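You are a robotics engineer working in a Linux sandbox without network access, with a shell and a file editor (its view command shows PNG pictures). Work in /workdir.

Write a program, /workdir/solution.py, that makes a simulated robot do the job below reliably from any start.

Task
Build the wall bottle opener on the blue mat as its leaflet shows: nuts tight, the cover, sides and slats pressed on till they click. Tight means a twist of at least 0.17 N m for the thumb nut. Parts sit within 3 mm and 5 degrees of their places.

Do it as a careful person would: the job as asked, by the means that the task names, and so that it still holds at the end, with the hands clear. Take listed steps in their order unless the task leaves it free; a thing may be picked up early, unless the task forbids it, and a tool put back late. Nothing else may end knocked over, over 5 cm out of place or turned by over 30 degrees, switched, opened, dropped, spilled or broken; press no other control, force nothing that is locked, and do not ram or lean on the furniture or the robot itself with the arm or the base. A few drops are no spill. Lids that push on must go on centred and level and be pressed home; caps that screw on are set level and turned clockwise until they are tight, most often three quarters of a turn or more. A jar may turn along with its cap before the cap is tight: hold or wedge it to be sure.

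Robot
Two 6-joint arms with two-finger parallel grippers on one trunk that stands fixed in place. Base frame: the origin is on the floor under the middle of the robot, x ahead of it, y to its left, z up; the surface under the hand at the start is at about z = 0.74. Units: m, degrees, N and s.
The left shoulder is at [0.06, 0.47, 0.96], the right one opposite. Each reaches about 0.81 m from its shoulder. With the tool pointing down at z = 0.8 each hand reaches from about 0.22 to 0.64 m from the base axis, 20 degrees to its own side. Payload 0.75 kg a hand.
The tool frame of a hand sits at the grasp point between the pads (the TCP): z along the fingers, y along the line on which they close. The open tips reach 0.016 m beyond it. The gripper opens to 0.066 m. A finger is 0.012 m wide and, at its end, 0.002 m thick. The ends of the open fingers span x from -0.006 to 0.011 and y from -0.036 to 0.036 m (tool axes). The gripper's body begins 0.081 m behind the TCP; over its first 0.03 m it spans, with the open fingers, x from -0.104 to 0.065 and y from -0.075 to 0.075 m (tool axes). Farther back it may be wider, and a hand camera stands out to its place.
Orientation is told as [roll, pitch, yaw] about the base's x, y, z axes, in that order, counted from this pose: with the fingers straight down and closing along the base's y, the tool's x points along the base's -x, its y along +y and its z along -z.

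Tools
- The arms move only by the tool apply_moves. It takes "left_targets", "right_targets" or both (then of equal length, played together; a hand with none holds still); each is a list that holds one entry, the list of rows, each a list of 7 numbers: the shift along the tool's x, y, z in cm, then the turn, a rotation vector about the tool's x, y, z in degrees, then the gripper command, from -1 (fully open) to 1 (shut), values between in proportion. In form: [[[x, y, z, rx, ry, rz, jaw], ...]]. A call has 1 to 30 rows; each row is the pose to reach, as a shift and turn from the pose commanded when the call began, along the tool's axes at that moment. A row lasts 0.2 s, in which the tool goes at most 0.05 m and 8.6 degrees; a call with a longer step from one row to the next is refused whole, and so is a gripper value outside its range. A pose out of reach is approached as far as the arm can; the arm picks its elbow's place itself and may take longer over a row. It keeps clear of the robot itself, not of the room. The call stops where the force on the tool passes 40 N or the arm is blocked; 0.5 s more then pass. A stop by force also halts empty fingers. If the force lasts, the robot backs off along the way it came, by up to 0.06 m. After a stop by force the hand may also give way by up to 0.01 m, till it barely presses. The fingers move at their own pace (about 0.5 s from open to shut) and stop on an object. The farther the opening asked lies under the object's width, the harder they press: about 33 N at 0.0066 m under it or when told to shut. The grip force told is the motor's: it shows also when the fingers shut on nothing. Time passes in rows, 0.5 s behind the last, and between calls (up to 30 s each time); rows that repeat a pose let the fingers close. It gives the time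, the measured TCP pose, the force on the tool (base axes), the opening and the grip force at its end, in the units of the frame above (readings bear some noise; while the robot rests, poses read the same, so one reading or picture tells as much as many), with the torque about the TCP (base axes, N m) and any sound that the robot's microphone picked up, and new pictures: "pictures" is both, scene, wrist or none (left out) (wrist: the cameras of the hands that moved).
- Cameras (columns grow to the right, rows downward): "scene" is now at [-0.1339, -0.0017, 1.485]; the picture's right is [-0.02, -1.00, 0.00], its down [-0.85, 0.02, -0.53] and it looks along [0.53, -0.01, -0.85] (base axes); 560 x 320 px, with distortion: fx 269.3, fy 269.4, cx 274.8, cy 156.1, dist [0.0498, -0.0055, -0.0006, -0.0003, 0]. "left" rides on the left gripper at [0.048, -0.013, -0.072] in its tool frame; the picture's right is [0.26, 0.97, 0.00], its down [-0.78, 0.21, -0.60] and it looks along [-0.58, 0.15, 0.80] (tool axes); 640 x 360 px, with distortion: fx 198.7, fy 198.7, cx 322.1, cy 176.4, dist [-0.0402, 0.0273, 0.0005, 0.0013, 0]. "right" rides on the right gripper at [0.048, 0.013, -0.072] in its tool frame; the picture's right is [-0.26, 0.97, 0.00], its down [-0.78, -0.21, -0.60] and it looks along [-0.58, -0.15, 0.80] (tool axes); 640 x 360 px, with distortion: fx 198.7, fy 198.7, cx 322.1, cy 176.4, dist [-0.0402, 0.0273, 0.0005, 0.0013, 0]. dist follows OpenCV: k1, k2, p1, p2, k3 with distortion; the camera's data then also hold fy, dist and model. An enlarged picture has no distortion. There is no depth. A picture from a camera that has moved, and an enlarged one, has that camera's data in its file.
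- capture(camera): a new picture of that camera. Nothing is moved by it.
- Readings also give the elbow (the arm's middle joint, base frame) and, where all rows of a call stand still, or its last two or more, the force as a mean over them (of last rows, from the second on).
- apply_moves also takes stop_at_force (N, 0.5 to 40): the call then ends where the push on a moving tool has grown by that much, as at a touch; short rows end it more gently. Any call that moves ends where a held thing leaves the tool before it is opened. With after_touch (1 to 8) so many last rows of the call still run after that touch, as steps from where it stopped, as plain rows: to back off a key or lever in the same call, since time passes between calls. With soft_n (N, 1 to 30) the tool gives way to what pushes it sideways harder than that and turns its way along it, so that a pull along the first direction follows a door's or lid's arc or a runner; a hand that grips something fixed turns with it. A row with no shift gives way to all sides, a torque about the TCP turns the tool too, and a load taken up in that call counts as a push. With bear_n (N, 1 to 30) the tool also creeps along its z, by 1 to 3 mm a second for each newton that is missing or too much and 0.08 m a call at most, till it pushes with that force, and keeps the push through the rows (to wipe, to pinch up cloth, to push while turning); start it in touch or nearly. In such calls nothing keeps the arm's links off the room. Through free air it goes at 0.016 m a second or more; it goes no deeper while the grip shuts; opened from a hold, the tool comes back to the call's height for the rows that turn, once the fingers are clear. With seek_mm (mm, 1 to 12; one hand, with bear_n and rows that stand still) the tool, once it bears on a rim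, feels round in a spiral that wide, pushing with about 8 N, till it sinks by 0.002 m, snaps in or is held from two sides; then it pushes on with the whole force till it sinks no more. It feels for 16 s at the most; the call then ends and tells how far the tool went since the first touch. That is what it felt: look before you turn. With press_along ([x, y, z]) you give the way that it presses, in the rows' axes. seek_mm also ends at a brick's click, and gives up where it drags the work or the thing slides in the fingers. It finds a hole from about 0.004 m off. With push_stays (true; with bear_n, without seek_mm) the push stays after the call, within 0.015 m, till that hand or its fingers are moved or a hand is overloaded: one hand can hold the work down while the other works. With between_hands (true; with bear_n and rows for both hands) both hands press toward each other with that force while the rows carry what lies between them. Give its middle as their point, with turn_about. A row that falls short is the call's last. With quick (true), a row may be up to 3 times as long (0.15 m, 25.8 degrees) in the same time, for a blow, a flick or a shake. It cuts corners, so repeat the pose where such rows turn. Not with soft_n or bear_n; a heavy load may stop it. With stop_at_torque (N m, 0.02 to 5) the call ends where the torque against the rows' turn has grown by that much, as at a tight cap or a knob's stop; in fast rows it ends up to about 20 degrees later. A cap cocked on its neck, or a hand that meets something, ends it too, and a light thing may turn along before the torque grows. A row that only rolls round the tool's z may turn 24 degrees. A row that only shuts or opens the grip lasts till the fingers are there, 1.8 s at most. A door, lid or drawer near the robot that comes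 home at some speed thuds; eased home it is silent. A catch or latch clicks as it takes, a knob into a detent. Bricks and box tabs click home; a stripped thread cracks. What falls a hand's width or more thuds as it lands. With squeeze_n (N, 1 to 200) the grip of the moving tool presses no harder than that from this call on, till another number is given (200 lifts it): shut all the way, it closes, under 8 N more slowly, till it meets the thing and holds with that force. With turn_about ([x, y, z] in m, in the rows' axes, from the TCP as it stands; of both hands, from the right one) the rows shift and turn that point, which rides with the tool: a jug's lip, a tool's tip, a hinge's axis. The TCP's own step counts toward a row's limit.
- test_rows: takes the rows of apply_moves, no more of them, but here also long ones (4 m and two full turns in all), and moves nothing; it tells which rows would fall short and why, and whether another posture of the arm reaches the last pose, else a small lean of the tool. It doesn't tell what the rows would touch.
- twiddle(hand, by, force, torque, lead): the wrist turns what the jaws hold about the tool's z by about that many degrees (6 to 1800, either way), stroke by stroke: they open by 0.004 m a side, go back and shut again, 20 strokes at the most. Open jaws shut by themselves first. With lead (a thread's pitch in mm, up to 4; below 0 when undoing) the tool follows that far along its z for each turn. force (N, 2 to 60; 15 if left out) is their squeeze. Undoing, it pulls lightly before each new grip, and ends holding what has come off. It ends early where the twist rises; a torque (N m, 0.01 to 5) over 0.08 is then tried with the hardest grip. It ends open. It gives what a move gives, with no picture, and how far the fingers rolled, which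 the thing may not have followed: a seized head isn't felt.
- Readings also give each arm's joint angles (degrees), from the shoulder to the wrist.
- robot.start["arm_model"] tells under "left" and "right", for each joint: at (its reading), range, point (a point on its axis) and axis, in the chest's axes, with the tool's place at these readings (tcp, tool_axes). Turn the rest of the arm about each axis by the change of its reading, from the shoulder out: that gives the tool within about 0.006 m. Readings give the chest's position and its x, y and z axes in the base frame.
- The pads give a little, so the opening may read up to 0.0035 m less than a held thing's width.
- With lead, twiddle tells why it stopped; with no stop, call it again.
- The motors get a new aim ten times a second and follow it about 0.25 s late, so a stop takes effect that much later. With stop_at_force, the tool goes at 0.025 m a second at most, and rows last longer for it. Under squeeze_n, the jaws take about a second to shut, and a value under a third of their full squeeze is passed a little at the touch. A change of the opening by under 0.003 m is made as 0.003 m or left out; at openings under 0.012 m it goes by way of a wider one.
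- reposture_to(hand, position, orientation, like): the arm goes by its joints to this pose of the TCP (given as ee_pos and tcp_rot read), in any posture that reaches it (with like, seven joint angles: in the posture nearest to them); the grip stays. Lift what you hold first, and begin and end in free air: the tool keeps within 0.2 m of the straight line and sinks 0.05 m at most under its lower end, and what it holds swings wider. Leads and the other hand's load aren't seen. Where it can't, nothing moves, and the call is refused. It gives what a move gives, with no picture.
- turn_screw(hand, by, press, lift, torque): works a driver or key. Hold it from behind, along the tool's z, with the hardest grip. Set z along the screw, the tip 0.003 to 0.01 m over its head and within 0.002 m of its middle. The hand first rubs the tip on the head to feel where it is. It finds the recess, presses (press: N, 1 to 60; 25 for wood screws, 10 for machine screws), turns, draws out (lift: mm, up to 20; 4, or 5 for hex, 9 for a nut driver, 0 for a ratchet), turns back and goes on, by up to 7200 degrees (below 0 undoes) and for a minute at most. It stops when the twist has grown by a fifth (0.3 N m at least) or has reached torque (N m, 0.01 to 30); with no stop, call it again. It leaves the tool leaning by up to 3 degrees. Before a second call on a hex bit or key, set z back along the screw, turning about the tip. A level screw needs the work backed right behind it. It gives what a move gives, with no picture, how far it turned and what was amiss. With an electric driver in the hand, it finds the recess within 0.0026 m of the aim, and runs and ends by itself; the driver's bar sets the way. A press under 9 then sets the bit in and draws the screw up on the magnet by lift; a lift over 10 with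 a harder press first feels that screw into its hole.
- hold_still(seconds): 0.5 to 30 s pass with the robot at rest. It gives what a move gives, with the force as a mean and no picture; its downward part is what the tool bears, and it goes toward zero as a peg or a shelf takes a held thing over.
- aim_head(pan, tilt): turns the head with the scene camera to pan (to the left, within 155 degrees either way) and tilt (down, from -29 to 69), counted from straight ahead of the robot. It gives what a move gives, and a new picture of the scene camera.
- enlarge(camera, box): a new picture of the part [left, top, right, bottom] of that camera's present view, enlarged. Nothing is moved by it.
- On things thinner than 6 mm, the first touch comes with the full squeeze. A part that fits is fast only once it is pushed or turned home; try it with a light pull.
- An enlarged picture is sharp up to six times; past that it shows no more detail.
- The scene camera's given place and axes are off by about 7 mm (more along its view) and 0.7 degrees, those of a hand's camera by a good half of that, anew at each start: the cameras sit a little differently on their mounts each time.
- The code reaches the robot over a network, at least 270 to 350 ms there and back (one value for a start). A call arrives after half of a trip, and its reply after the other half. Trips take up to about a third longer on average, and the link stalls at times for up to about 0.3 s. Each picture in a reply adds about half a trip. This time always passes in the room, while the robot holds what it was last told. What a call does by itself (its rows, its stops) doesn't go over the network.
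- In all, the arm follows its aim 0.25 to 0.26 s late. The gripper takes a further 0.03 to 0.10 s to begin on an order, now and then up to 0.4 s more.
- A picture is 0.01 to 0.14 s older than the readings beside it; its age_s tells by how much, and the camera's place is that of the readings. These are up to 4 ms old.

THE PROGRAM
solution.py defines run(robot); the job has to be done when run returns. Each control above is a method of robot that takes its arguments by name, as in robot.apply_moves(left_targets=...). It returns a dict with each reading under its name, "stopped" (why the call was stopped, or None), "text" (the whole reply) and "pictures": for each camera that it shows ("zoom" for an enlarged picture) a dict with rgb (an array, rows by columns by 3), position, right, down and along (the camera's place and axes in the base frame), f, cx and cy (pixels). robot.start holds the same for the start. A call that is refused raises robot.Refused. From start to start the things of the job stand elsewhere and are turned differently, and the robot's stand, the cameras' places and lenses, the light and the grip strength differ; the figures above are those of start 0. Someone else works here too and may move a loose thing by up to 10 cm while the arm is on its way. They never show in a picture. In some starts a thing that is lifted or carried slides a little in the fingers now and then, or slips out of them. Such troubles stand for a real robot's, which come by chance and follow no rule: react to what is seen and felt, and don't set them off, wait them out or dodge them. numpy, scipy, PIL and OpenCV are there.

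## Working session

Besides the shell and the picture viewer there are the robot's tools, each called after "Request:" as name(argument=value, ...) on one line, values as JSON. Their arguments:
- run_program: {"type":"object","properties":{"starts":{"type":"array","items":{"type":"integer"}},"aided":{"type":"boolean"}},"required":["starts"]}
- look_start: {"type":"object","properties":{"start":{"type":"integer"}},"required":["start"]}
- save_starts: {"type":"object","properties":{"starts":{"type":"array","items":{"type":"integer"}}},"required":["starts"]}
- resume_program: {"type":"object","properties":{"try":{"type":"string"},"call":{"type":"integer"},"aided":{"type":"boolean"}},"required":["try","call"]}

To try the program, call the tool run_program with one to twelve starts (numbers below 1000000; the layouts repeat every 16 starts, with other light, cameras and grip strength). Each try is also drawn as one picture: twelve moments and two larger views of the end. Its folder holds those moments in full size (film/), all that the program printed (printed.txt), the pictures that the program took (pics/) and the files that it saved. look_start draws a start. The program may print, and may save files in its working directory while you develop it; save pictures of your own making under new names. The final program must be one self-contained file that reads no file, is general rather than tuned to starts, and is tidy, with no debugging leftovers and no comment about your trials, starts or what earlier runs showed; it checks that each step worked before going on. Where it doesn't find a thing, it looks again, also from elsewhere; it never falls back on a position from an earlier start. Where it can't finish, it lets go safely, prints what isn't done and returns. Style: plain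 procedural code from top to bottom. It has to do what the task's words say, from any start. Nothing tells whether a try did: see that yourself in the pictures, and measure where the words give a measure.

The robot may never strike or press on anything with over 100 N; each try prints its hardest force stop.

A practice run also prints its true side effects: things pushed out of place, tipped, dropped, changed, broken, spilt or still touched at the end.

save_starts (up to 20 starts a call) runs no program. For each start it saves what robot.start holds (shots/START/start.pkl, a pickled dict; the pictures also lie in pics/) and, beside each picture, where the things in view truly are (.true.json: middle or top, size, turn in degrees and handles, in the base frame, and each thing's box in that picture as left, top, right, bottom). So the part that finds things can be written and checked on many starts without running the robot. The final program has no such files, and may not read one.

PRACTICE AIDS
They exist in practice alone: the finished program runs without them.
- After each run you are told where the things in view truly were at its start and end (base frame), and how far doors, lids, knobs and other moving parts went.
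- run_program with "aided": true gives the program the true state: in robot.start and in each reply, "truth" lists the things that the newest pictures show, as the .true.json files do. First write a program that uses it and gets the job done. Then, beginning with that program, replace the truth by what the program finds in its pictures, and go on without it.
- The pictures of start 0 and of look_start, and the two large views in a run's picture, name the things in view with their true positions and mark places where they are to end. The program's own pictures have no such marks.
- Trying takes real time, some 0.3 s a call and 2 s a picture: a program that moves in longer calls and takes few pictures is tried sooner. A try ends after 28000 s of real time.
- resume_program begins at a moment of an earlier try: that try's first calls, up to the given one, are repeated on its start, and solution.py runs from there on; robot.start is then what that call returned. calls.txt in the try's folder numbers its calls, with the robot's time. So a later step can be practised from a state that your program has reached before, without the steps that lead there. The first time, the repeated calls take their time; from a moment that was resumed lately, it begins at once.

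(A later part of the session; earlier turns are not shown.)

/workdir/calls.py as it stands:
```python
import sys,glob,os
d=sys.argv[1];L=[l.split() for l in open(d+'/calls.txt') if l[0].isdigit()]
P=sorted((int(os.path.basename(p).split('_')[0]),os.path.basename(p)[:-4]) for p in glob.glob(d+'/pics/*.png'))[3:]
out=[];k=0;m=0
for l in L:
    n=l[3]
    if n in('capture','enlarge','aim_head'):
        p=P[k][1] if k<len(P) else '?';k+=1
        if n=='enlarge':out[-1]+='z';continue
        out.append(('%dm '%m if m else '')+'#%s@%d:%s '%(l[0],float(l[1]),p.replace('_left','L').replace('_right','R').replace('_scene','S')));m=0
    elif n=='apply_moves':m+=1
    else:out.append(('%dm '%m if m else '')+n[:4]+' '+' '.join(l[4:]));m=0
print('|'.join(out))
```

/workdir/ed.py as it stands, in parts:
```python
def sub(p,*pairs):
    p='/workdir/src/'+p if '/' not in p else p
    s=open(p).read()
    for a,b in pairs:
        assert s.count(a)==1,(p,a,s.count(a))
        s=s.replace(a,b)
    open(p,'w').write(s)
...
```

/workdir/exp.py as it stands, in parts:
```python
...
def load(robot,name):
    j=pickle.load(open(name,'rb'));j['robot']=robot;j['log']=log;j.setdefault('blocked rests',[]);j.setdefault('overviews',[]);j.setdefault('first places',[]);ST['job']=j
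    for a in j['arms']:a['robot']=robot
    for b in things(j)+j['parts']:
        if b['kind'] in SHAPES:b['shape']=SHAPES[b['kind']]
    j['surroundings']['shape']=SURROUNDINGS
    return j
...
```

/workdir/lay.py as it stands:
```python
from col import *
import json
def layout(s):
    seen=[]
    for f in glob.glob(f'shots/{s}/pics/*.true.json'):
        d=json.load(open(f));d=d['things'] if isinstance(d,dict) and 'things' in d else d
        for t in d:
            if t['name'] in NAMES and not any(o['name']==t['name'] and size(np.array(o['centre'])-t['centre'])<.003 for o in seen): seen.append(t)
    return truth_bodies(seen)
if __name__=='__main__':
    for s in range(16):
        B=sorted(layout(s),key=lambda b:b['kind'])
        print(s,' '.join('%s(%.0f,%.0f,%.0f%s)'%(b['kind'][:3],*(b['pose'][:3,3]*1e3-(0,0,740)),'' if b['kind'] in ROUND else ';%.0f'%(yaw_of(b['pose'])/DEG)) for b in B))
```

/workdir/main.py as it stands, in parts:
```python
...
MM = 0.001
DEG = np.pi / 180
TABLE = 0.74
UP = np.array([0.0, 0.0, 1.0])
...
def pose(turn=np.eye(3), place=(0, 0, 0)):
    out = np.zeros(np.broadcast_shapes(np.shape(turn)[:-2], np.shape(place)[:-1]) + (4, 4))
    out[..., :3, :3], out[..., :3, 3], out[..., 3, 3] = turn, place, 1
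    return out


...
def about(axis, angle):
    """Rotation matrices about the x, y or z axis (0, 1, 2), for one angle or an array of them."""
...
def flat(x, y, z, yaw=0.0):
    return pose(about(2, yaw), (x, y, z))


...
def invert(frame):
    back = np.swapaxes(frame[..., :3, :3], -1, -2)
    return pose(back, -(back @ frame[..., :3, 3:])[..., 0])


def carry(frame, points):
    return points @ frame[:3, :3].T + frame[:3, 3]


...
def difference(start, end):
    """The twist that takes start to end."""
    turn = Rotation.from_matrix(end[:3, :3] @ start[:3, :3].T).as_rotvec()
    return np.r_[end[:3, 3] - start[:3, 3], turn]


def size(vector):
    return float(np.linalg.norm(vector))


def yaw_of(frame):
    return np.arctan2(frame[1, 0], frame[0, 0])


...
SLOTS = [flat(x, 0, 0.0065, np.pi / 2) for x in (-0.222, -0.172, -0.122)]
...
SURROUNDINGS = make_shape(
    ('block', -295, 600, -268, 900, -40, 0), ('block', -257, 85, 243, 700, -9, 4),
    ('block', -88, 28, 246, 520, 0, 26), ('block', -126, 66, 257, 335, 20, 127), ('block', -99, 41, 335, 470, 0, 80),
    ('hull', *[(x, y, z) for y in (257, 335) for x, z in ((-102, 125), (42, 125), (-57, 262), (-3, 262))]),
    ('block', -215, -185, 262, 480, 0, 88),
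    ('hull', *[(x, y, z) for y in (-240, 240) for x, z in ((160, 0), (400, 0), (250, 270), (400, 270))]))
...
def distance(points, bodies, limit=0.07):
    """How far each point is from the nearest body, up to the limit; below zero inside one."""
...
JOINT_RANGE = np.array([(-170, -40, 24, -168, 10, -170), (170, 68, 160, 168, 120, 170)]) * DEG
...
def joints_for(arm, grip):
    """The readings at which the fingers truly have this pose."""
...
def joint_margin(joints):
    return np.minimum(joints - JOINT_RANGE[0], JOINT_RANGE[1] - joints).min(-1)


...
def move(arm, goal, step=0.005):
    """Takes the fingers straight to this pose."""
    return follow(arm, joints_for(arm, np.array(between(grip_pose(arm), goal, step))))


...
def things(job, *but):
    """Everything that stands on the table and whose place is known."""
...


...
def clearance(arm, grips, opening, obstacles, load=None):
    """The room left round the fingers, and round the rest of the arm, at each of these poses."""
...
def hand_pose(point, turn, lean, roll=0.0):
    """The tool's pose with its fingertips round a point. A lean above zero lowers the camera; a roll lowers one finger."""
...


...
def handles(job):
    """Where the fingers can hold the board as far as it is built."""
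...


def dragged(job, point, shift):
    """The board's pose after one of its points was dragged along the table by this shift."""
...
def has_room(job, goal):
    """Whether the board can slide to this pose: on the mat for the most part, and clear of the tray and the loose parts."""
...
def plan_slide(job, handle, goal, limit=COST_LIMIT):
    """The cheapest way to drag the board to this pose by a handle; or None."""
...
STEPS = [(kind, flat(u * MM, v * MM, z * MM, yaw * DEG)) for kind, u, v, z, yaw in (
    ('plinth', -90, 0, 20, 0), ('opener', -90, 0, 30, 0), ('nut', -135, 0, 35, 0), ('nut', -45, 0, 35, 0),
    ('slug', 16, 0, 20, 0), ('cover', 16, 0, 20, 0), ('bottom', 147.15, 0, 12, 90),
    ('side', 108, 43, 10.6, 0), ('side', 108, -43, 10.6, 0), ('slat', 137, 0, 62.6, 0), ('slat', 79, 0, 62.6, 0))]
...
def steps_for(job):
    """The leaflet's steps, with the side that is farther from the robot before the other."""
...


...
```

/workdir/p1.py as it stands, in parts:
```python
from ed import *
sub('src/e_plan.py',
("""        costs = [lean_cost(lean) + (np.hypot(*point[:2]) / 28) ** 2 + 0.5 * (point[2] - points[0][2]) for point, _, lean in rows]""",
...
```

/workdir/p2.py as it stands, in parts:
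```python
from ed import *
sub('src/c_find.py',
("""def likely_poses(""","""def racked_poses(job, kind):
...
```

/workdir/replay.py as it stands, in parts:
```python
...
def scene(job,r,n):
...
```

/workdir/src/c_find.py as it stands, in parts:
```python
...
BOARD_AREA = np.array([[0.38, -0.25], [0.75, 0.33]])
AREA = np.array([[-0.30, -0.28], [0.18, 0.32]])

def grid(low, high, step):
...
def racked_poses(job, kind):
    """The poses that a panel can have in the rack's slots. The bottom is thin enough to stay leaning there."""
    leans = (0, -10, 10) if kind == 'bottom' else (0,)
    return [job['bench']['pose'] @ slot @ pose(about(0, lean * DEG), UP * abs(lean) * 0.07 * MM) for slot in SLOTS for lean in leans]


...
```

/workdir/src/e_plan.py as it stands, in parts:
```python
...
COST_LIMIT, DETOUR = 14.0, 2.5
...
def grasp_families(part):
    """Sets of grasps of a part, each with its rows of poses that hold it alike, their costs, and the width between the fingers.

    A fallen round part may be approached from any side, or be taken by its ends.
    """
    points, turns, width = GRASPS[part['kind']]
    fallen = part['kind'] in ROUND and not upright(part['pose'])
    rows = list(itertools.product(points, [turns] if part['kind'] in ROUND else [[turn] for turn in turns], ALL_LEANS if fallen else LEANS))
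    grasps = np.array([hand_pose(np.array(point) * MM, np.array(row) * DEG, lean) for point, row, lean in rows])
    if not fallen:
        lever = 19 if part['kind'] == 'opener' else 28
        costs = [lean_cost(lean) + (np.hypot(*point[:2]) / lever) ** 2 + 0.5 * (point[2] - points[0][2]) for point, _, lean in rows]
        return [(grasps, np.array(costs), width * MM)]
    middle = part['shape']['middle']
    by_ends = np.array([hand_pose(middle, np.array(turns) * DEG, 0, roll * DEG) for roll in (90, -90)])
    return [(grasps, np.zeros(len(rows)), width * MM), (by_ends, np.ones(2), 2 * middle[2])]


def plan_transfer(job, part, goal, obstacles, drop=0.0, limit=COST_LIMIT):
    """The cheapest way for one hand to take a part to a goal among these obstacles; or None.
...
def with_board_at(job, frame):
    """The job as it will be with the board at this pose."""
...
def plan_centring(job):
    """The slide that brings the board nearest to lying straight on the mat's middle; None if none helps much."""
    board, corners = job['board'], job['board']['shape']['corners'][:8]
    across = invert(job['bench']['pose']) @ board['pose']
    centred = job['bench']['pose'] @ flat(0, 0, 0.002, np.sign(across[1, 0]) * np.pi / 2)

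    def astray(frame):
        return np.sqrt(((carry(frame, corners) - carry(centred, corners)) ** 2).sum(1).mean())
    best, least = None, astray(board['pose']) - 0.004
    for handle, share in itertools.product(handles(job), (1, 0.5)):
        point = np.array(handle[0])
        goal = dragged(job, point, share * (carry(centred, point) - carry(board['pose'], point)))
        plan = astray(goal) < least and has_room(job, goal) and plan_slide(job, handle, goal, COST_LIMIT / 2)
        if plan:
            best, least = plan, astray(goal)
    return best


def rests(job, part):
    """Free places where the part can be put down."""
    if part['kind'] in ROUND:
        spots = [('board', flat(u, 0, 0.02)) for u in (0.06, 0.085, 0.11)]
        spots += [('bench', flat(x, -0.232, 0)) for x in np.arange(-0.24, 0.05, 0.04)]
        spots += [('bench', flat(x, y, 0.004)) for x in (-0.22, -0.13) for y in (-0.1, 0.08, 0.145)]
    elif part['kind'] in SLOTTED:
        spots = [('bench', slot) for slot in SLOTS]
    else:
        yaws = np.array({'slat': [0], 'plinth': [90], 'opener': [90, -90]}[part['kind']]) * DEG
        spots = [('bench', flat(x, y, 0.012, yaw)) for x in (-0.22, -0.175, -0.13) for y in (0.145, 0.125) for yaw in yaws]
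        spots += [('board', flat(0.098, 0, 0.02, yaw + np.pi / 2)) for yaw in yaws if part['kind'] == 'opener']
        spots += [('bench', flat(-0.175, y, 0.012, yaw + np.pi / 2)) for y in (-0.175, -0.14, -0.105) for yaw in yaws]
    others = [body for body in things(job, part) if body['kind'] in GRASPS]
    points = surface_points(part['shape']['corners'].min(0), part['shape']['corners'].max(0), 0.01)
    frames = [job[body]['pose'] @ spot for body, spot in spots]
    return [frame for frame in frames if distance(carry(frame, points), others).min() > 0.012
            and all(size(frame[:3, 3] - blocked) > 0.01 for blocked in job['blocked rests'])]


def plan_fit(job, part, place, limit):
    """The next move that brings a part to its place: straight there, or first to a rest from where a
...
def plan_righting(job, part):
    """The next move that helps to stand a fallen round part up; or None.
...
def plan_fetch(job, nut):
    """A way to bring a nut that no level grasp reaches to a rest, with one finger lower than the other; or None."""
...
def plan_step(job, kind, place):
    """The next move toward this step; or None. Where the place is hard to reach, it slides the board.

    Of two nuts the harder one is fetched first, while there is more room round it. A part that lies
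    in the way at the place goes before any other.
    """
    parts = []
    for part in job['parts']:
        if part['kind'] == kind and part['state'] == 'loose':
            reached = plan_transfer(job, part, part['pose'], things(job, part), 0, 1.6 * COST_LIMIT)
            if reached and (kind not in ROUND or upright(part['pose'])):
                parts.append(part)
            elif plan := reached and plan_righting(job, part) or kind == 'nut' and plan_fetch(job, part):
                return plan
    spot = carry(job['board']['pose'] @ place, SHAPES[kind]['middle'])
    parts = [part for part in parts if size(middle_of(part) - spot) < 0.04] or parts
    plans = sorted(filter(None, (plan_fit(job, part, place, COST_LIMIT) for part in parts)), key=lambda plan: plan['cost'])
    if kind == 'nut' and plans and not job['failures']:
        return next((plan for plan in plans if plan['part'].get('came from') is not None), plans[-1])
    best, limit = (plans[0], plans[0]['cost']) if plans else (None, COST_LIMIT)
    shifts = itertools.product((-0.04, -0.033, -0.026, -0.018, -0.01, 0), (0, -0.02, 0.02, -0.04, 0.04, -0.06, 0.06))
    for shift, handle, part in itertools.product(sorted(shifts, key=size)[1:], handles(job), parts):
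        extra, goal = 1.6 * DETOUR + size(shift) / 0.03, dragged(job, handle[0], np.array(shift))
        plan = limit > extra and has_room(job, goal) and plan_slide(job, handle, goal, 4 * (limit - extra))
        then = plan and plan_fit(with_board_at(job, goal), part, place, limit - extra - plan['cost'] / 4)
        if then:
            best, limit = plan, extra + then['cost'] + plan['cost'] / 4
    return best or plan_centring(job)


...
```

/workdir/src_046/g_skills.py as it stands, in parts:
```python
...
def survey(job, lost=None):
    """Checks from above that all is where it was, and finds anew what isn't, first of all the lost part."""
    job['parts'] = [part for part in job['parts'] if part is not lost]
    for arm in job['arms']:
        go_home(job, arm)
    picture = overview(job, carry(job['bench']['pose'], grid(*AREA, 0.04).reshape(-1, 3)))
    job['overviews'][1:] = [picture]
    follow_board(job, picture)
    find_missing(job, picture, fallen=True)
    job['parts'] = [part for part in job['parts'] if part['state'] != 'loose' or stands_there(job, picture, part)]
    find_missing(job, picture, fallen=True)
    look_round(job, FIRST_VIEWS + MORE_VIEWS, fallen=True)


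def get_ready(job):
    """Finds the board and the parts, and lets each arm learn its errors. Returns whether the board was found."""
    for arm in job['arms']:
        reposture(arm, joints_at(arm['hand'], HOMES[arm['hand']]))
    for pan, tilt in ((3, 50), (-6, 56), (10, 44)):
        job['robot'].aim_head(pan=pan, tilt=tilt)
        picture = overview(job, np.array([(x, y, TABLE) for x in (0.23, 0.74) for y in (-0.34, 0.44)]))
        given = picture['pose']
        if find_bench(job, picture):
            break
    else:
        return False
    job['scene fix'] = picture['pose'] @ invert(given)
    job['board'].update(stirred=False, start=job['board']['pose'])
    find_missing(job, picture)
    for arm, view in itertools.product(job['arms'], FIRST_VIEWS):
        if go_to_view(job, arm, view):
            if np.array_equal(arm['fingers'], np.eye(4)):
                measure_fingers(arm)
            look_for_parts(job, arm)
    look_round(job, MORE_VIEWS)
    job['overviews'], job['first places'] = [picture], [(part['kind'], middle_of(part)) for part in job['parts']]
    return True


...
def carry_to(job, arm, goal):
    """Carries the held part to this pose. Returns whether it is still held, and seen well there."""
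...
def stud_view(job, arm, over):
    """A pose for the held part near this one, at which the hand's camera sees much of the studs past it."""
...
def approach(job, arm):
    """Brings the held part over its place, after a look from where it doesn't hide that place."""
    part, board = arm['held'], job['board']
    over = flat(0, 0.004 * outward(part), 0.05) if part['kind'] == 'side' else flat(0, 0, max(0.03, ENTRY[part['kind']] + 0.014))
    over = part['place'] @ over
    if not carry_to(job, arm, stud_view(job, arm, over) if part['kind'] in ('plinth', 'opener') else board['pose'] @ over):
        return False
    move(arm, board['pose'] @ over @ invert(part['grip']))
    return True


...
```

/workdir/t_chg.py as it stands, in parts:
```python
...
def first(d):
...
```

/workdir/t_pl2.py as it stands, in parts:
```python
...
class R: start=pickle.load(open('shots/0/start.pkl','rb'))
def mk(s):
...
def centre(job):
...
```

View /tmp/m.jpg

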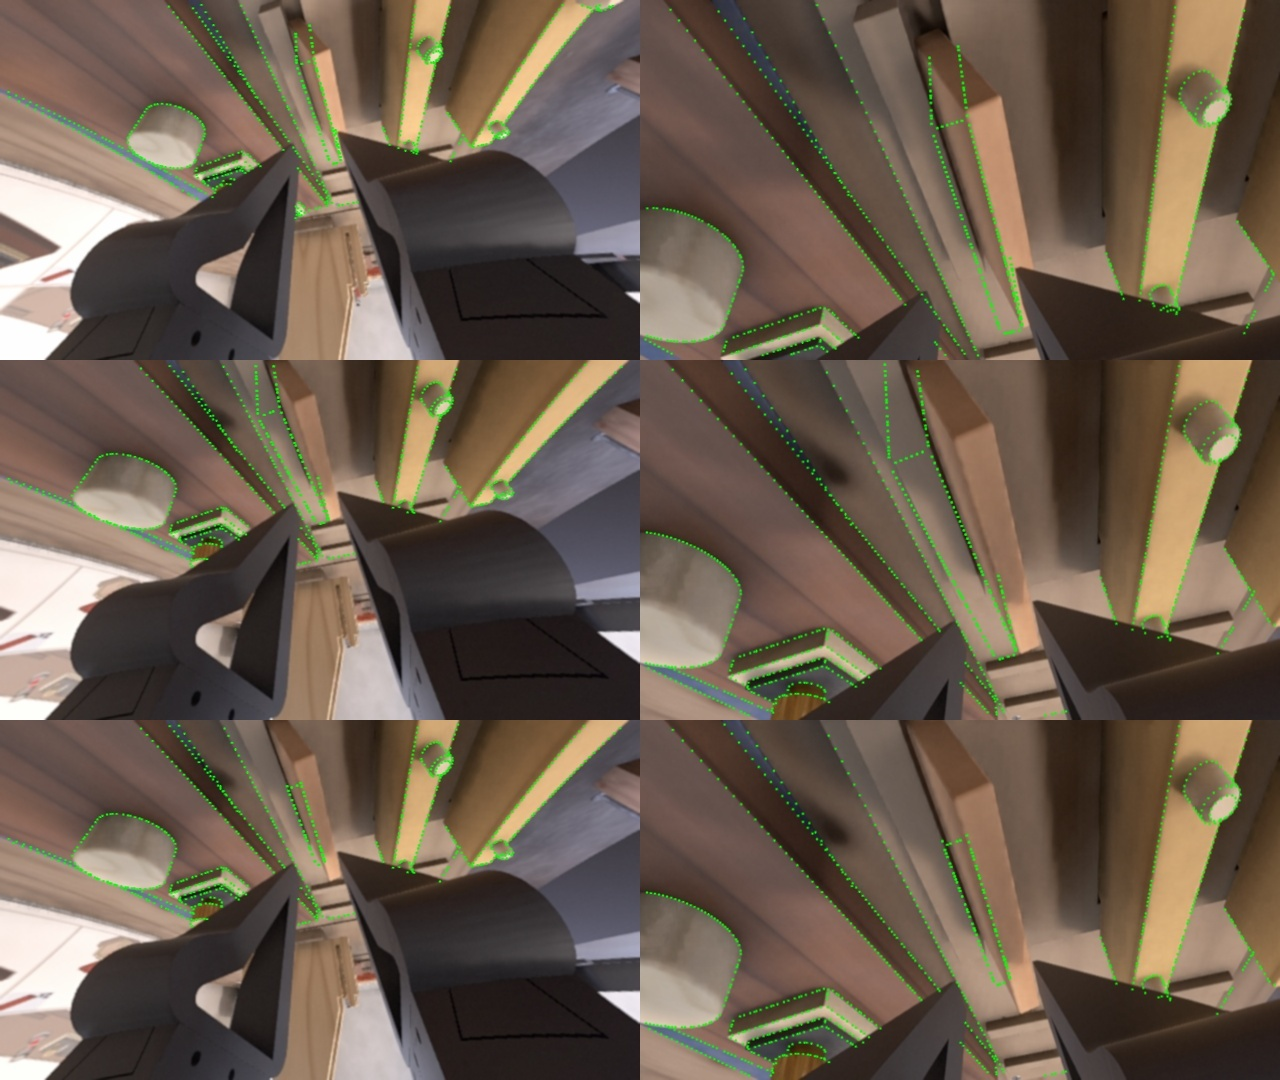

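```bash
cd /workdir; export PYTHONPATH=.:$PYTHONPATH OMP_NUM_THREADS=1; cat > p3.py <<'E'
from ed import *
sub('src/c_find.py',
("""    leans = (0, -10, 10) if kind == 'bottom' else (0,)
    return [job['bench']['pose'] @ slot @ pose(about(0, lean * DEG), UP * abs(lean) * 0.07 * MM) for slot in SLOTS for lean in leans]
""","""    leaning = [pose(about(0, side * 14 * DEG), (0, side * 0.0015, 0.001)) for side in (-1, 1) if kind == 'bottom']
    return [job['bench']['pose'] @ slot @ lean for slot in SLOTS for lean in (np.eye(4), *leaning)]
"""))
E
python3 p3.py; python3 build.py; cat > t_far.py <<'E'
from t_pl2 import *
np.set_printoptions(precision=1,suppress=True,linewidth=200)
job=mk(9);nut=[p for p in job['parts'] if p['kind']=='nut'][0];print(job['bench']['pose'][:3,3])
nut['pose']=flat(.782,.296,TABLE);arm=job['arms'][0]
full=SURROUNDINGS;S=dict(full,solids=full['solids'][:-1]);job['surroundings']['shape']=S
for lean in range(30,95,5):
    o=''
    for turn in range(-60,45,8):
        g=hand_pose(carry(nut['pose'],UP*.012),(turn)*DEG,-lean*DEG);g2=hand_pose(carry(nut['pose'],UP*.012),(turn+180)*DEG,lean*DEG)
        g=g if g[0,2]>0 else hand_pose(carry(nut['pose'],UP*.012),turn*DEG,lean*DEG)
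        m=joint_margin(joints_for(arm,g))/DEG;f,r=clearance(arm,g[None],.036,things(job,nut))
        o+='%4d/%3d/%3d '%(m,f[0]*1e3,r[0]*1e3) if m>-8 else '      .      '
    print(lean,o)
print(g[:3,:3],joints_for(arm,hand_pose(carry(nut['pose'],UP*.012),-12*DEG,60*DEG))/DEG,JOINT_RANGE/DEG)
st=R.start;print([(j['range']) for j in st['arm_model']['left']['joints']] if 'joints' in st['arm_model']['left'] else st['arm_model']['left'])
E
python3 t_far.py; python3 - <<'E'
import json,glob
d=json.load(open(glob.glob('/workdir/shots/9/pics/*scene.true.json')[0]))
for t in (d if isinstance(d,list) else d.get('things',d)):print(t)
E
```

```text
[0.6 0.1 0.7]
30       .            .            .            .            .            .            .            .            .            .            .            .            .            .      
35       .            .            .            .            .            .            .            .            .            .            .            .            .            .      
40       .            .            .            .            .            .            .            .            .            .            .            .            .            .      
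45       .            .            .            .            .        -6/  6/-54   -5/  6/-37   -6/  6/-28       .            .            .            .            .            .      
50       .            .            .            .        -4/  6/-70   -2/  6/-57   -2/  6/-39   -3/  6/-27   -6/  6/-11       .            .            .            .            .      
55       .            .            .        -6/  6/-52   -3/  6/-70   -1/  6/-60   -1/  6/-40   -2/  6/-22   -4/  6/-10       .            .            .            .            .      
60       .            .            .        -6/  6/-47   -2/  1/-62   -2/  1/-59   -7/  5/-42   -1/  4/-20   -3/  6/ -8   -7/  6/ -3       .            .            .            .      
65       .            .            .        -6/  6/-49   -3/  0/-59   -1/ -2/-58   -1/  3/-43   -2/  3/-20   -4/  5/ -8       .            .            .            .            .      
70       .            .            .        -7/  6/-45   -4/  0/-69   -2/ -4/-56   -5/  0/-44   -3/ -3/-20   -5/  2/-16       .            .            .            .            .      
75       .            .            .            .        -6/  2/-66   -4/ -2/-58   -6/  0/-38   -4/ -1/-20   -7/  2/-19       .            .            .            .            .      
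80       .            .            .            .            .        -6/ -2/-64   -7/ -1/-45   -7/ -1/-25       .            .            .            .            .            .      
85       .            .            .            .            .            .            .            .            .            .            .            .            .            .      
90       .            .            .            .            .            .            .            .            .            .            .            .            .            .      
[[-0.  -0.7  0.7]
 [-0.   0.7  0.7]
 [-1.   0.  -0. ]] [ -14.1   68.8   52.1  118.     2.  -119. ] [[-170.  -40.   24. -168.   10. -170.]
 [ 170.   68.  160.  168.  120.  170.]]
{'at': [41.76, 12.84, 0.0, 85.56, 0.06, 82.83, 41.6], 'range': [[-175.0, 175.0], [-104.0, 70.0], [0.0, 0.0], [2.0, 178.0], [-175.0, 175.0], [-105.0, 126.0], [-175.0, 175.0]], 'point': [[0.06, 0.47, -0.048], [0.06, 0.47, 0.0], [0.06, 0.47, 0.0], [0.153, 0.3869, 0.2793], [0.3006, 0.2551, 0.25], [0.3744, 0.1892, 0.2354], [0.3727, 0.1907, 0.1307]], 'axis': [[0.0, 0.0, -1.0], [0.6661, 0.7459, 0.0], [0.0, 0.0, 0.0], [0.6661, 0.7459, 0.0], [-0.7379, 0.6589, 0.1461], [0.6659, 0.746, -0.001], [0.0167, -0.0136, 0.9998]], 'slides': [False, False, False, False, False, False, False], 'tcp': [0.3712, 0.192, 0.0357], 'tool_axes': [[-0.9999, 0.0018, 0.0159], [0.002, 0.9999, 0.0135], [-0.0159, 0.0136, -0.9998]]}
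{'name': 'back board', 'centre': [0.585, 0.09, 0.766], 'size': [0.33, 0.112, 0.049], 'yaw': -90.0, 'tilt': 0, 'foot_top_z': [0.742, 0.791], 'box': [223, 172, 289, 192]}
{'name': 'pale plinth', 'centre': [0.37, 0.235, 0.757], 'size': [0.128, 0.052, 0.01], 'yaw': -90.0, 'tilt': 0, 'foot_top_z': [0.752, 0.762], 'box': [203, 212, 236, 225]}
{'name': 'cast opener', 'centre': [0.446, 0.218, 0.762], 'size': [0.116, 0.042, 0.02], 'yaw': -87.0, 'tilt': 0, 'foot_top_z': [0.752, 0.772], 'box': [214, 199, 240, 208]}
{'name': 'crate bottom', 'centre': [0.463, 0.09, 0.771], 'size': [0.072, 0.008, 0.049], 'yaw': -90.0, 'tilt': 0, 'foot_top_z': [0.747, 0.796], 'box': [247, 194, 264, 201]}
{'name': 'magnet slug', 'centre': [0.497, -0.157, 0.75], 'size': [0.02, 0.02, 0.02], 'yaw': 18.0, 'tilt': 0, 'foot_top_z': [0.74, 0.76], 'box': [305, 193, 310, 199]}
{'name': 'thumb nut', 'centre': [0.544, 0.294, 0.75], 'size': [0.024, 0.024, 0.021], 'yaw': -139.0, 'tilt': 0, 'foot_top_z': [0.74, 0.761], 'box': [213, 184, 219, 190]}
{'name': 'crate side', 'centre': [0.363, 0.09, 0.777], 'size': [0.096, 0.012, 0.061], 'yaw': -90.0, 'tilt': 0, 'foot_top_z': [0.747, 0.808], 'box': [241, 212, 264, 221]}
{'name': 'crate slat', 'centre': [0.41, 0.001, 0.757], 'size': [0.034, 0.108, 0.01], 'yaw': -81.0, 'tilt': 0, 'foot_top_z': [0.752, 0.762], 'box': [269, 200, 280, 222]}
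{'name': 'thumb nut', 'centre': [0.69, 0.277, 0.75], 'size': [0.024, 0.024, 0.021], 'yaw': -130.0, 'tilt': 0, 'foot_top_z': [0.74, 0.761]}
{'name': 'crate side', 'centre': [0.413, 0.09, 0.777], 'size': [0.096, 0.012, 0.061], 'yaw': -90.0, 'tilt': 0, 'foot_top_z': [0.747, 0.808], 'box': [242, 202, 265, 211]}
{'name': 'crate slat', 'centre': [0.411, -0.08, 0.757], 'size': [0.034, 0.108, 0.01], 'yaw': -85.0, 'tilt': 0, 'foot_top_z': [0.752, 0.762], 'box': [287, 200, 298, 222]}
{'name': 'magnet cover', 'centre': [0.681, -0.135, 0.753], 'size': [0.036, 0.036, 0.026], 'yaw': -115.0, 'tilt': 0, 'foot_top_z': [0.74, 0.766]}
{'name': 'end panel', 'centre': [0.555, 0.354, 0.874], 'size': [0.19, 0.012, 0.256], 'yaw': 0.0, 'tilt': 0, 'foot_top_z': [0.746, 1.002], 'box': [190, 160, 208, 200]}
{'name': 'end panel', 'centre': [0.555, 0.418, 0.874], 'size': [0.19, 0.012, 0.256], 'yaw': 0.0, 'tilt': 0, 'foot_top_z': [0.746, 1.002], 'box': [176, 145, 194, 200]}
{'name': 'long divider', 'centre': [0.385, 0.457, 0.786], 'size': [0.21, 0.006, 0.076], 'yaw': -90.0, 'tilt': 0, 'foot_top_z': [0.748, 0.824], 'box': [137, 204, 194, 217]}
{'name': 'short divider', 'centre': [0.555, 0.483, 0.781], 'size': [0.135, 0.006, 0.07], 'yaw': 0.0, 'tilt': 0, 'foot_top_z': [0.746, 0.816], 'box': [169, 172, 180, 197]}
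```

```bash
cd /workdir; export PYTHONPATH=.:$PYTHONPATH OMP_NUM_THREADS=1; python3 calls.py runs/046_start156 | tail -c 1500; python3 t_pl2.py 12; python3 - <<'E'
import cv2,glob,numpy as np
o=[]
for d in sorted(glob.glob('runs/046_*')+glob.glob('runs/043_start1[34][0246]'))[:16]:
    im=cv2.imread(d+'/pics/004_scene.png')[20:220,170:420];im=cv2.resize(im,None,fx=1.6,fy=1.6);cv2.putText(im,d[-3:],(5,20),0,.7,(0,255,0));o.append(im)
cv2.imwrite('/tmp/m.jpg',np.vstack([np.hstack(o[i:i+4]) for i in range(0,16,4)]))
E
```

```text
223L z|2m #196@380:227L z|3m #201@386:233L z|10m #213@404:245L z|2m #217@413:250L z|15m #234@442:268L z|15m #251@470:286L z|15m #268@496:304L z|15m #285@525:322L z|15m #302@554:340L z|15m #319@583:358L z|15m #336@610:376L z|15m #353@637:394L z|17m #372@669:414L z|15m #389@697:432L z|15m #406@725:449L z|14m repo |1m #424@753:468L z|9m repo |1m #437@770:481L z|1m #440@774:485L z|1m #443@782:488L z|6m #451@798:496L z|2m #455@802:500L z|3m #460@808:505L z|9m #471@825:517L z|4m #477@841:523R z|15m #494@875:541R z|15m #511@910:559R z|15m #528@944:576R z|15m #545@976:594R z|15m #562@1009:612R z|15m #579@1044:629R z|15m #596@1078:647R z|14m repo |1m #614@1113:665R z|4m repo |1m #622@1122:674R z|1m #625@1126:677R z|1m #628@1136:680S zzzz|1m #634@1151:686R z|5m #641@1164:693R z|2m #645@1168:697R z|3m #650@1173:702R z|3m #655@1180:707R z|2m #659@1188:711R z|6m #667@1203:720R z|2m #671@1207:724R z|4m #677@1214:730R z|4m #683@1222:736R z|1m #686@1227:739R z|6m #694@1242:747R z|2m #698@1245:751R z|2m #702@1249:755R z|5m #709@1258:762R z|4m #715@1265:769R z|1m #718@1272:772R z|5m #725@1285:779R z|2m #729@1290:783R z|6m #737@1299:791R z|5m #744@1308:798R z|7m #753@1322:807R z|1m #756@1327:811R z|5m #763@1339:818R z|2m #767@1345:822R z|7m #776@1357:831R z|5m #783@1366:838R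 z|7m #792@1379:847R z|1m #795@1385:850R z|6m #803@1403:859R z|2m #807@1407:863R z|5m #814@1415:870R z|5m #821@1425:877R z|2m #825@1437:881R z|6m #833@1456:889R z|2m #837@1461:893R z|37m #876@1515:933R z|4m #882@1524:939R z
12 [rS1>9,-53,1]r6 Rr6 Rl3~2 r1~3 r1 r0 r0 r0 [rB0>3,-0,-1]r0 r0 r0 48s
```

View /tmp/m.jpg

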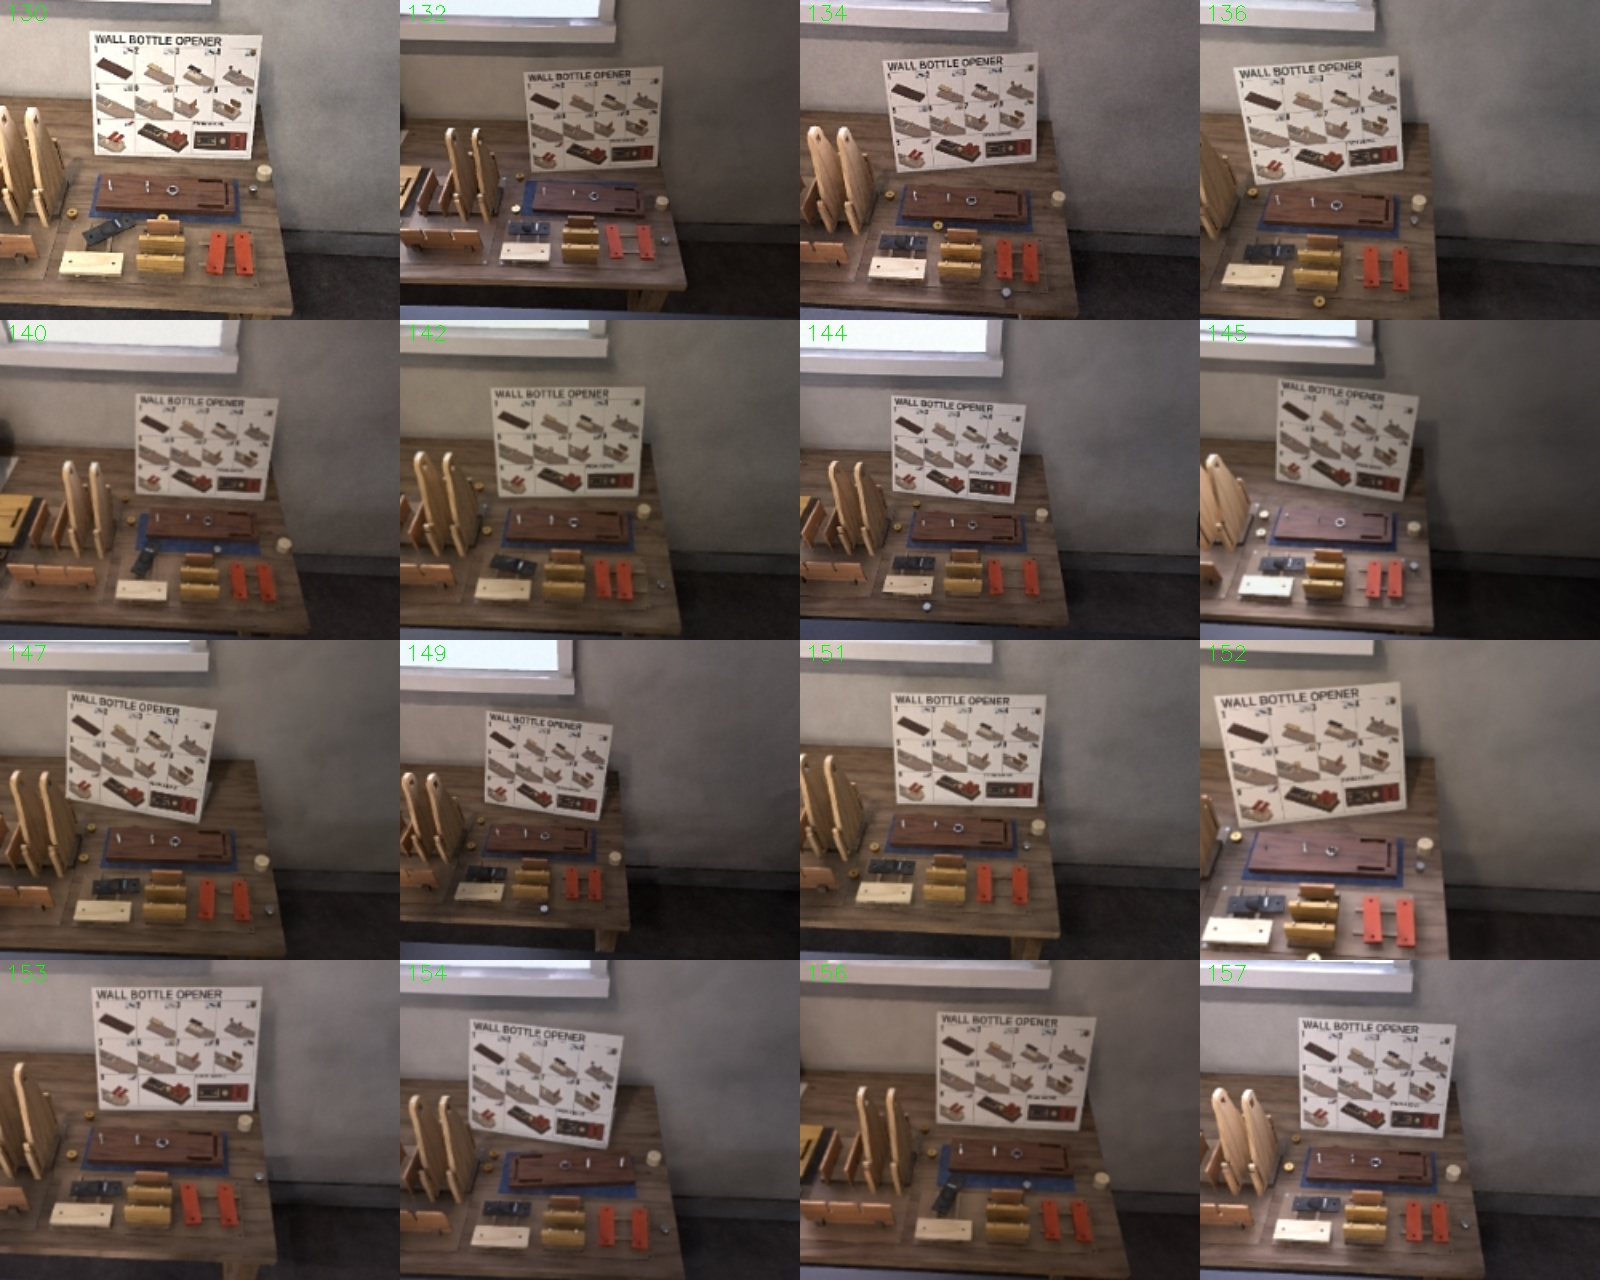

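```bash
cd /workdir; export PYTHONPATH=.:$PYTHONPATH OMP_NUM_THREADS=1; cat > t_c.py <<'E'
from t_pl2 import *
np.set_printoptions(precision=1,suppress=True,linewidth=200)
for done in(8,11):
    job=mk(12);job['board']['pose']=flat(.519,-.106,.742,-82*DEG)
    for k,pl in steps_for(job)[:done]:
        b=[b for b in job['parts'] if b['kind']==k and b['state']=='loose'][0];b.update(state='set',lift=0,place=pl,pose=job['board']['pose']@pl)
    board=job['board'];centred=job['bench']['pose']@flat(0,0,.002,-np.pi/2);print(job['bench']['pose'][:3,3]*1e3)
    for handle,share in itertools.product(handles(job),(1,.5)):
        point=np.array(handle[0]);goal=dragged(job,point,share*(carry(centred,point)-carry(board['pose'],point)));pl=plan_slide(job,handle,goal,30);d=invert(job['bench']['pose'])@goal
        print(done,handle[2],share,d[:2,3]*1e3,yaw_of(d)/DEG,has_room(job,goal),pl and (pl['arm']['hand'],pl['cost']),carry(d,board['shape']['corners'][:8])[:,0].min(),carry(invert(job['bench']['pose'])@board['pose'],board['shape']['corners'][:8])[:,0].min())
    print(centre(job))
E
python3 t_c.py; P=runs/046_start156/pics; python3 mont.py /tmp/m.jpg 3 0.85 0.7 $P/683_zoom.png $P/850_right.png $P/877_right.png $P/889_right.png $P/893_right.png $P/894_zoom.png $P/933_right.png $P/934_zoom.png $P/939_right.png $P/940_zoom.png
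```

```text
[535. -60. 740.]
8 0.052 1 [3.4 0.1] -88.06274528387651 True None -0.05816532004451938 -0.09441857350793864
8 0.052 0.5 [ -6.4 -23.1] -85.10964589283238 True ('left', np.float64(8.877647580754033)) -0.07629599313309353 -0.09441857350793864
8 0.008 1 [-21.4  -1.6] -81.6390518079958 False ('right', np.float64(0.40205478129466266)) -0.10077233540608915 -0.09441857350793864
8 0.008 0.5 [-18.7 -23.8] -81.82447889574411 False ('right', np.float64(0.3961218630440242)) -0.09756994141108111 -0.09441857350793864

[535. -60. 740.]
11 0.052 1 [3.4 0.1] -88.06274528387651 True None -0.05816532004451938 -0.09441857350793864
11 0.052 0.5 [ -6.4 -23.1] -85.10964589283238 True ('left', np.float64(8.877647580754033)) -0.07629599313309353 -0.09441857350793864
11 0.008 1 [-21.4  -1.6] -81.6390518079958 False None -0.10077233540608915 -0.09441857350793864
11 0.008 0.5 [-18.7 -23.8] -81.82447889574411 False None -0.09756994141108111 -0.09441857350793864
```

View /tmp/m.jpg

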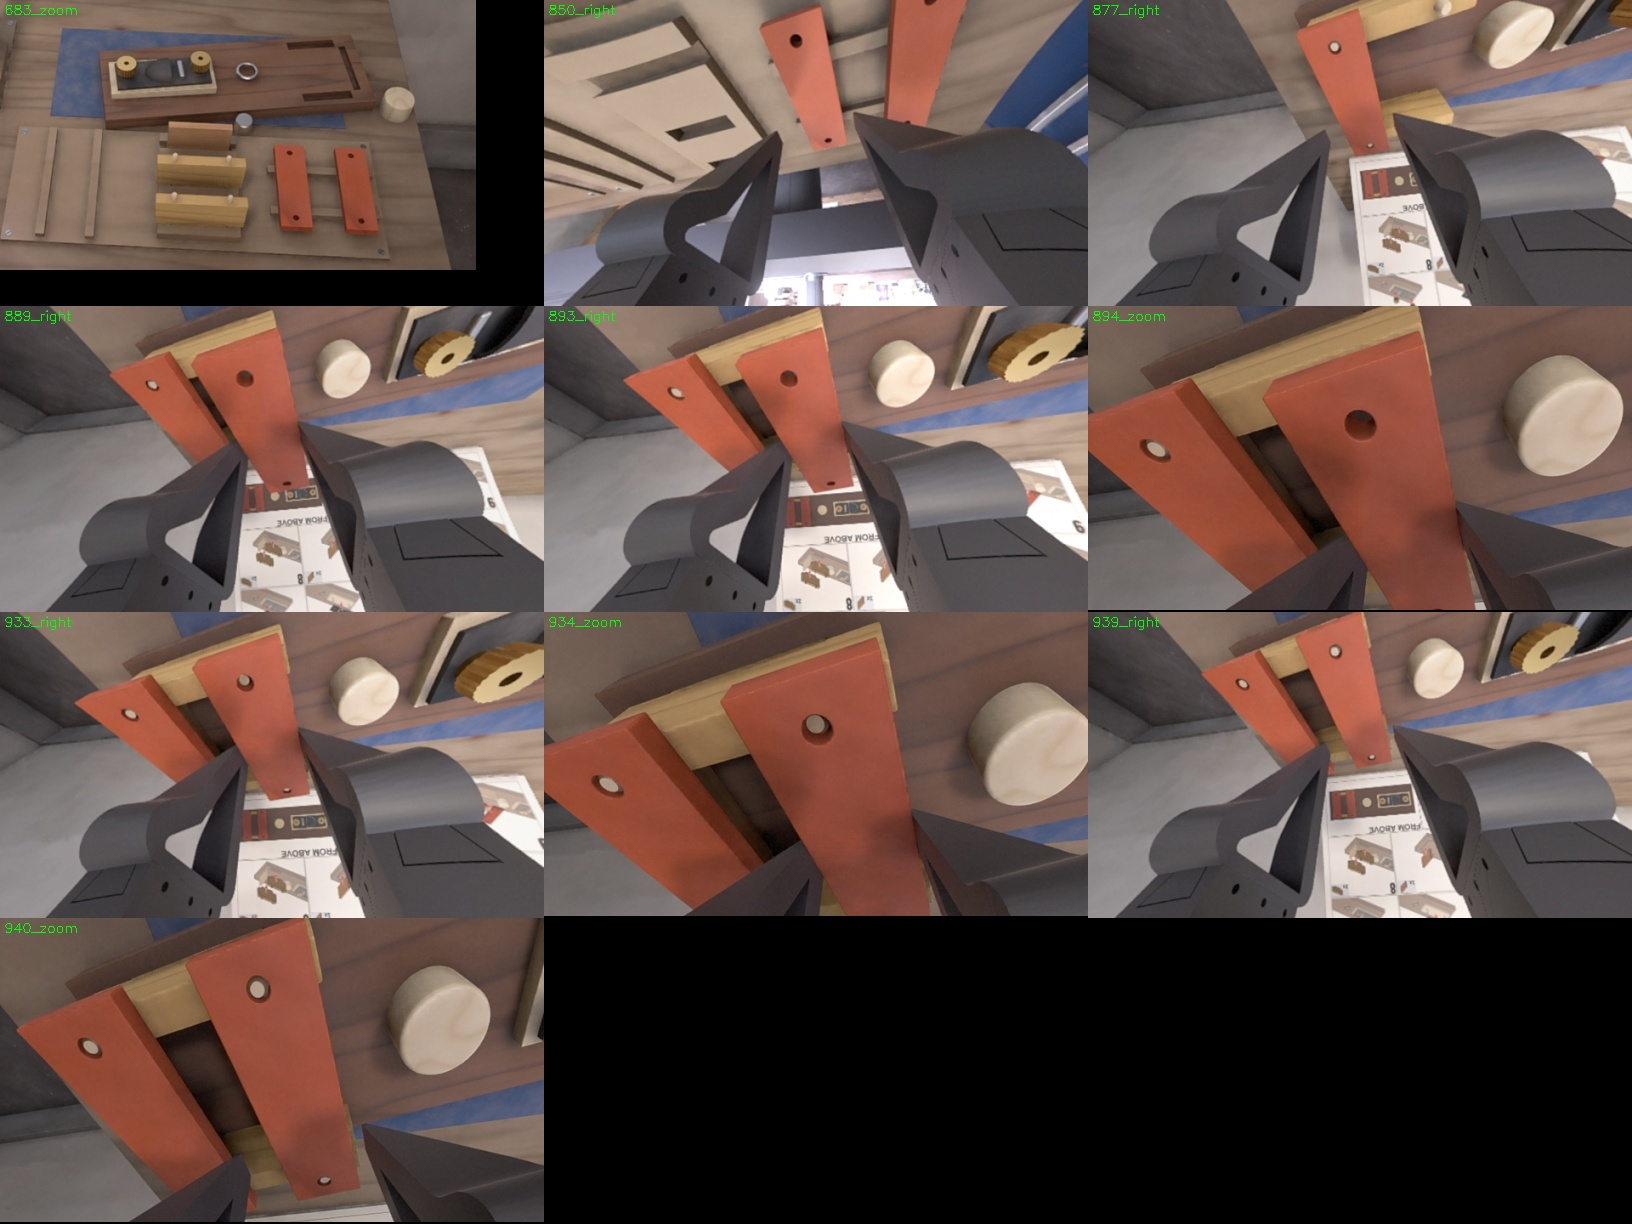

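```bash
cd /workdir; export PYTHONPATH=.:$PYTHONPATH OMP_NUM_THREADS=1; cat > p4.py <<'E'
from ed import *
sub('src/e_plan.py',
("""    best, least = None, astray(board['pose']) - 0.004
    for handle, share in itertools.product(handles(job), (1, 0.5)):
        point = np.array(handle[0])
        goal = dragged(job, point, share * (carry(centred, point) - carry(board['pose'], point)))
        plan = astray(goal) < least and has_room(job, goal) and plan_slide(job, handle, goal, COST_LIMIT / 2)
        if plan:
            best, least = plan, astray(goal)
    return best
""","""    best, least = None, astray(board['pose']) - 0.004
    for handle, share, aside in itertools.product(handles(job), (1, 0.5), (0, -0.012, 0.012)):
        point = np.array(handle[0])
        goal = dragged(job, point, share * (carry(centred, point + (0, aside, 0)) - carry(board['pose'], point)))
        plan = astray(goal) < least and has_room(job, goal) and plan_slide(job, handle, goal, 0.7 * COST_LIMIT)
        if plan:
            best, least = plan, astray(goal)
    return best


def plan_room(job, part):
    \"\"\"The slide of the board that makes room for the fingers round a part beside it; or None.\"\"\"
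    shifts = sorted(itertools.product((0, -0.015, 0.015), (0, -0.025, 0.025)), key=size)[1:]
    beside = distance(carry(part['pose'], part['shape']['corners']), [job['board']]).min() < 0.02
    for shift, handle in itertools.product(shifts, handles(job)) if beside else []:
        goal = dragged(job, handle[0], np.array(shift))
        then = with_board_at(job, goal)
        plan = has_room(job, goal) and plan_slide(job, handle, goal)
        if plan and plan_transfer(then, part, part['pose'], things(then, part), 0, 1.6 * COST_LIMIT):
            return plan
    return None
"""),
("""    Of two nuts the harder one is fetched first, while there is more room round it. A part that lies
    in the way at the place goes before any other.
    \"\"\"
    parts = []
""","""    Of two nuts the harder one is fetched first, while there is more room round it. A part that lies
    in the way at the place goes before any other. After failures, more awkward moves are allowed.
    \"\"\"
    parts, limit = [], COST_LIMIT + job['failures'] / 2
"""),
("""            elif plan := reached and plan_righting(job, part) or kind == 'nut' and plan_fetch(job, part):
                return plan
""","""            elif plan := reached and plan_righting(job, part) or kind == 'nut' and plan_fetch(job, part):
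                return plan
            elif plan := not reached and plan_room(job, part):
                return plan
"""),
("(plan_fit(job, part, place, COST_LIMIT) for part in parts)","(plan_fit(job, part, place, limit) for part in parts)"),
("if plans else (None, COST_LIMIT)","if plans else (None, limit)"),
("""        lever = 19 if part['kind'] == 'opener' else 28
""","""        lever = 19 if part['kind'] == 'opener' else 28
"""),
("""    A fallen round part may be approached from any side, or be taken by its ends.
""","""    The heavy opener tips in the fingers if it is held far from its middle. A fallen round part may be
    approached from any side, or be taken by its ends.
"""),
("""        spots += [('board', flat(0.098, 0, 0.02, yaw + np.pi / 2)) for yaw in yaws if part['kind'] == 'opener']
""",""))
sub('src/g_skills.py',
("""    \"\"\"Brings the held part over its place, after a look from where it doesn't hide that place.\"\"\"""",
"""    \"\"\"Brings the held part over its place, after a look from where it doesn't hide that place. It is levelled there first.\"\"\""""),
("""    if not carry_to(job, arm, stud_view(job, arm, over) if part['kind'] in ('plinth', 'opener') else board['pose'] @ over):
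        return False
    move(arm, board['pose'] @ over @ invert(part['grip']))
""","""    view = stud_view(job, arm, over) if part['kind'] in ('plinth', 'opener') else board['pose'] @ over
    if not carry_to(job, arm, view):
        return False
    if size(difference(part['pose'], view)[3:5]) > 3 * DEG:
        move(arm, view @ invert(part['grip']))
    move(arm, board['pose'] @ over @ invert(part['grip']))
"""),
("""carry(job['bench']['pose'], grid(*AREA, 0.04).reshape(-1, 3)))
    job['overviews']""","""carry(job['bench']['pose'], np.array(list(itertools.product(*AREA.T, (0, 0.025))))))
    job['overviews']"""),
("""for x in (0.23, 0.74) for y in (-0.34, 0.44)""","""for x in (0.23, 0.8) for y in (-0.34, 0.44)"""))
sub('src/c_find.py',("AREA = np.array([[-0.30, -0.28], [0.18, 0.32]])","AREA = np.array([[-0.30, -0.28], [0.2, 0.32]])"))
E
python3 p4.py; python3 build.py; python3 t_c.py | grep '^\[[lr]\|^$'; cat > t_room.py <<'E'
from t_pl2 import *
np.set_printoptions(precision=1,suppress=True,linewidth=200)
job=mk(10);job['board']['pose']=flat(.59,.027,.742,107*DEG)
for k,pl in steps_for(job)[:1]:
    b=[b for b in job['parts'] if b['kind']==k and b['state']=='loose'][0];b.update(state='set',lift=0,place=pl,pose=job['board']['pose']@pl)
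b=[b for b in job['parts'] if b['kind']=='opener'][0];b['pose']=flat(.553,-.113,.742,107*DEG);print(distance(carry(b['pose'],b['shape']['corners']),[job['board']]).min())
for f in(0,6,12):
  job['failures']=f;t=time.time();pl=plan_step(job,*STEPS[1]);print(pl and (pl['move'],pl['cost']),time.time()-t, plan_transfer(job,b,b['pose'],things(job,b),0,30) is not None)
for shift in itertools.product((0, -0.015, 0.015), (0, -0.025, 0.025)):
    h=handles(job)[0];g=dragged(job,h[0],np.array(shift));then=with_board_at(job,g);print(shift,has_room(job,g),plan_slide(job,h,g) is not None,plan_transfer(then,b,b['pose'],things(then,b),0,30) is not None)
E
python3 t_room.py
```

```text
[lP9>-6,-23,5][rB0>-10,-0,4][lP9>-7,0,3]
[lP9>-6,-23,5]
-0.0006846853681846191
None 1.1382451057434082 True
None 1.121375322341919 True
None 1.1601536273956299 True
(0, 0) False False True
(0, -0.025) False False False
(0, 0.025) False False True
(-0.015, 0) False False True
(-0.015, -0.025) False False False
(-0.015, 0.025) False False True
(0.015, 0) False False True
(0.015, -0.025) False False False
(0.015, 0.025) False False True
```

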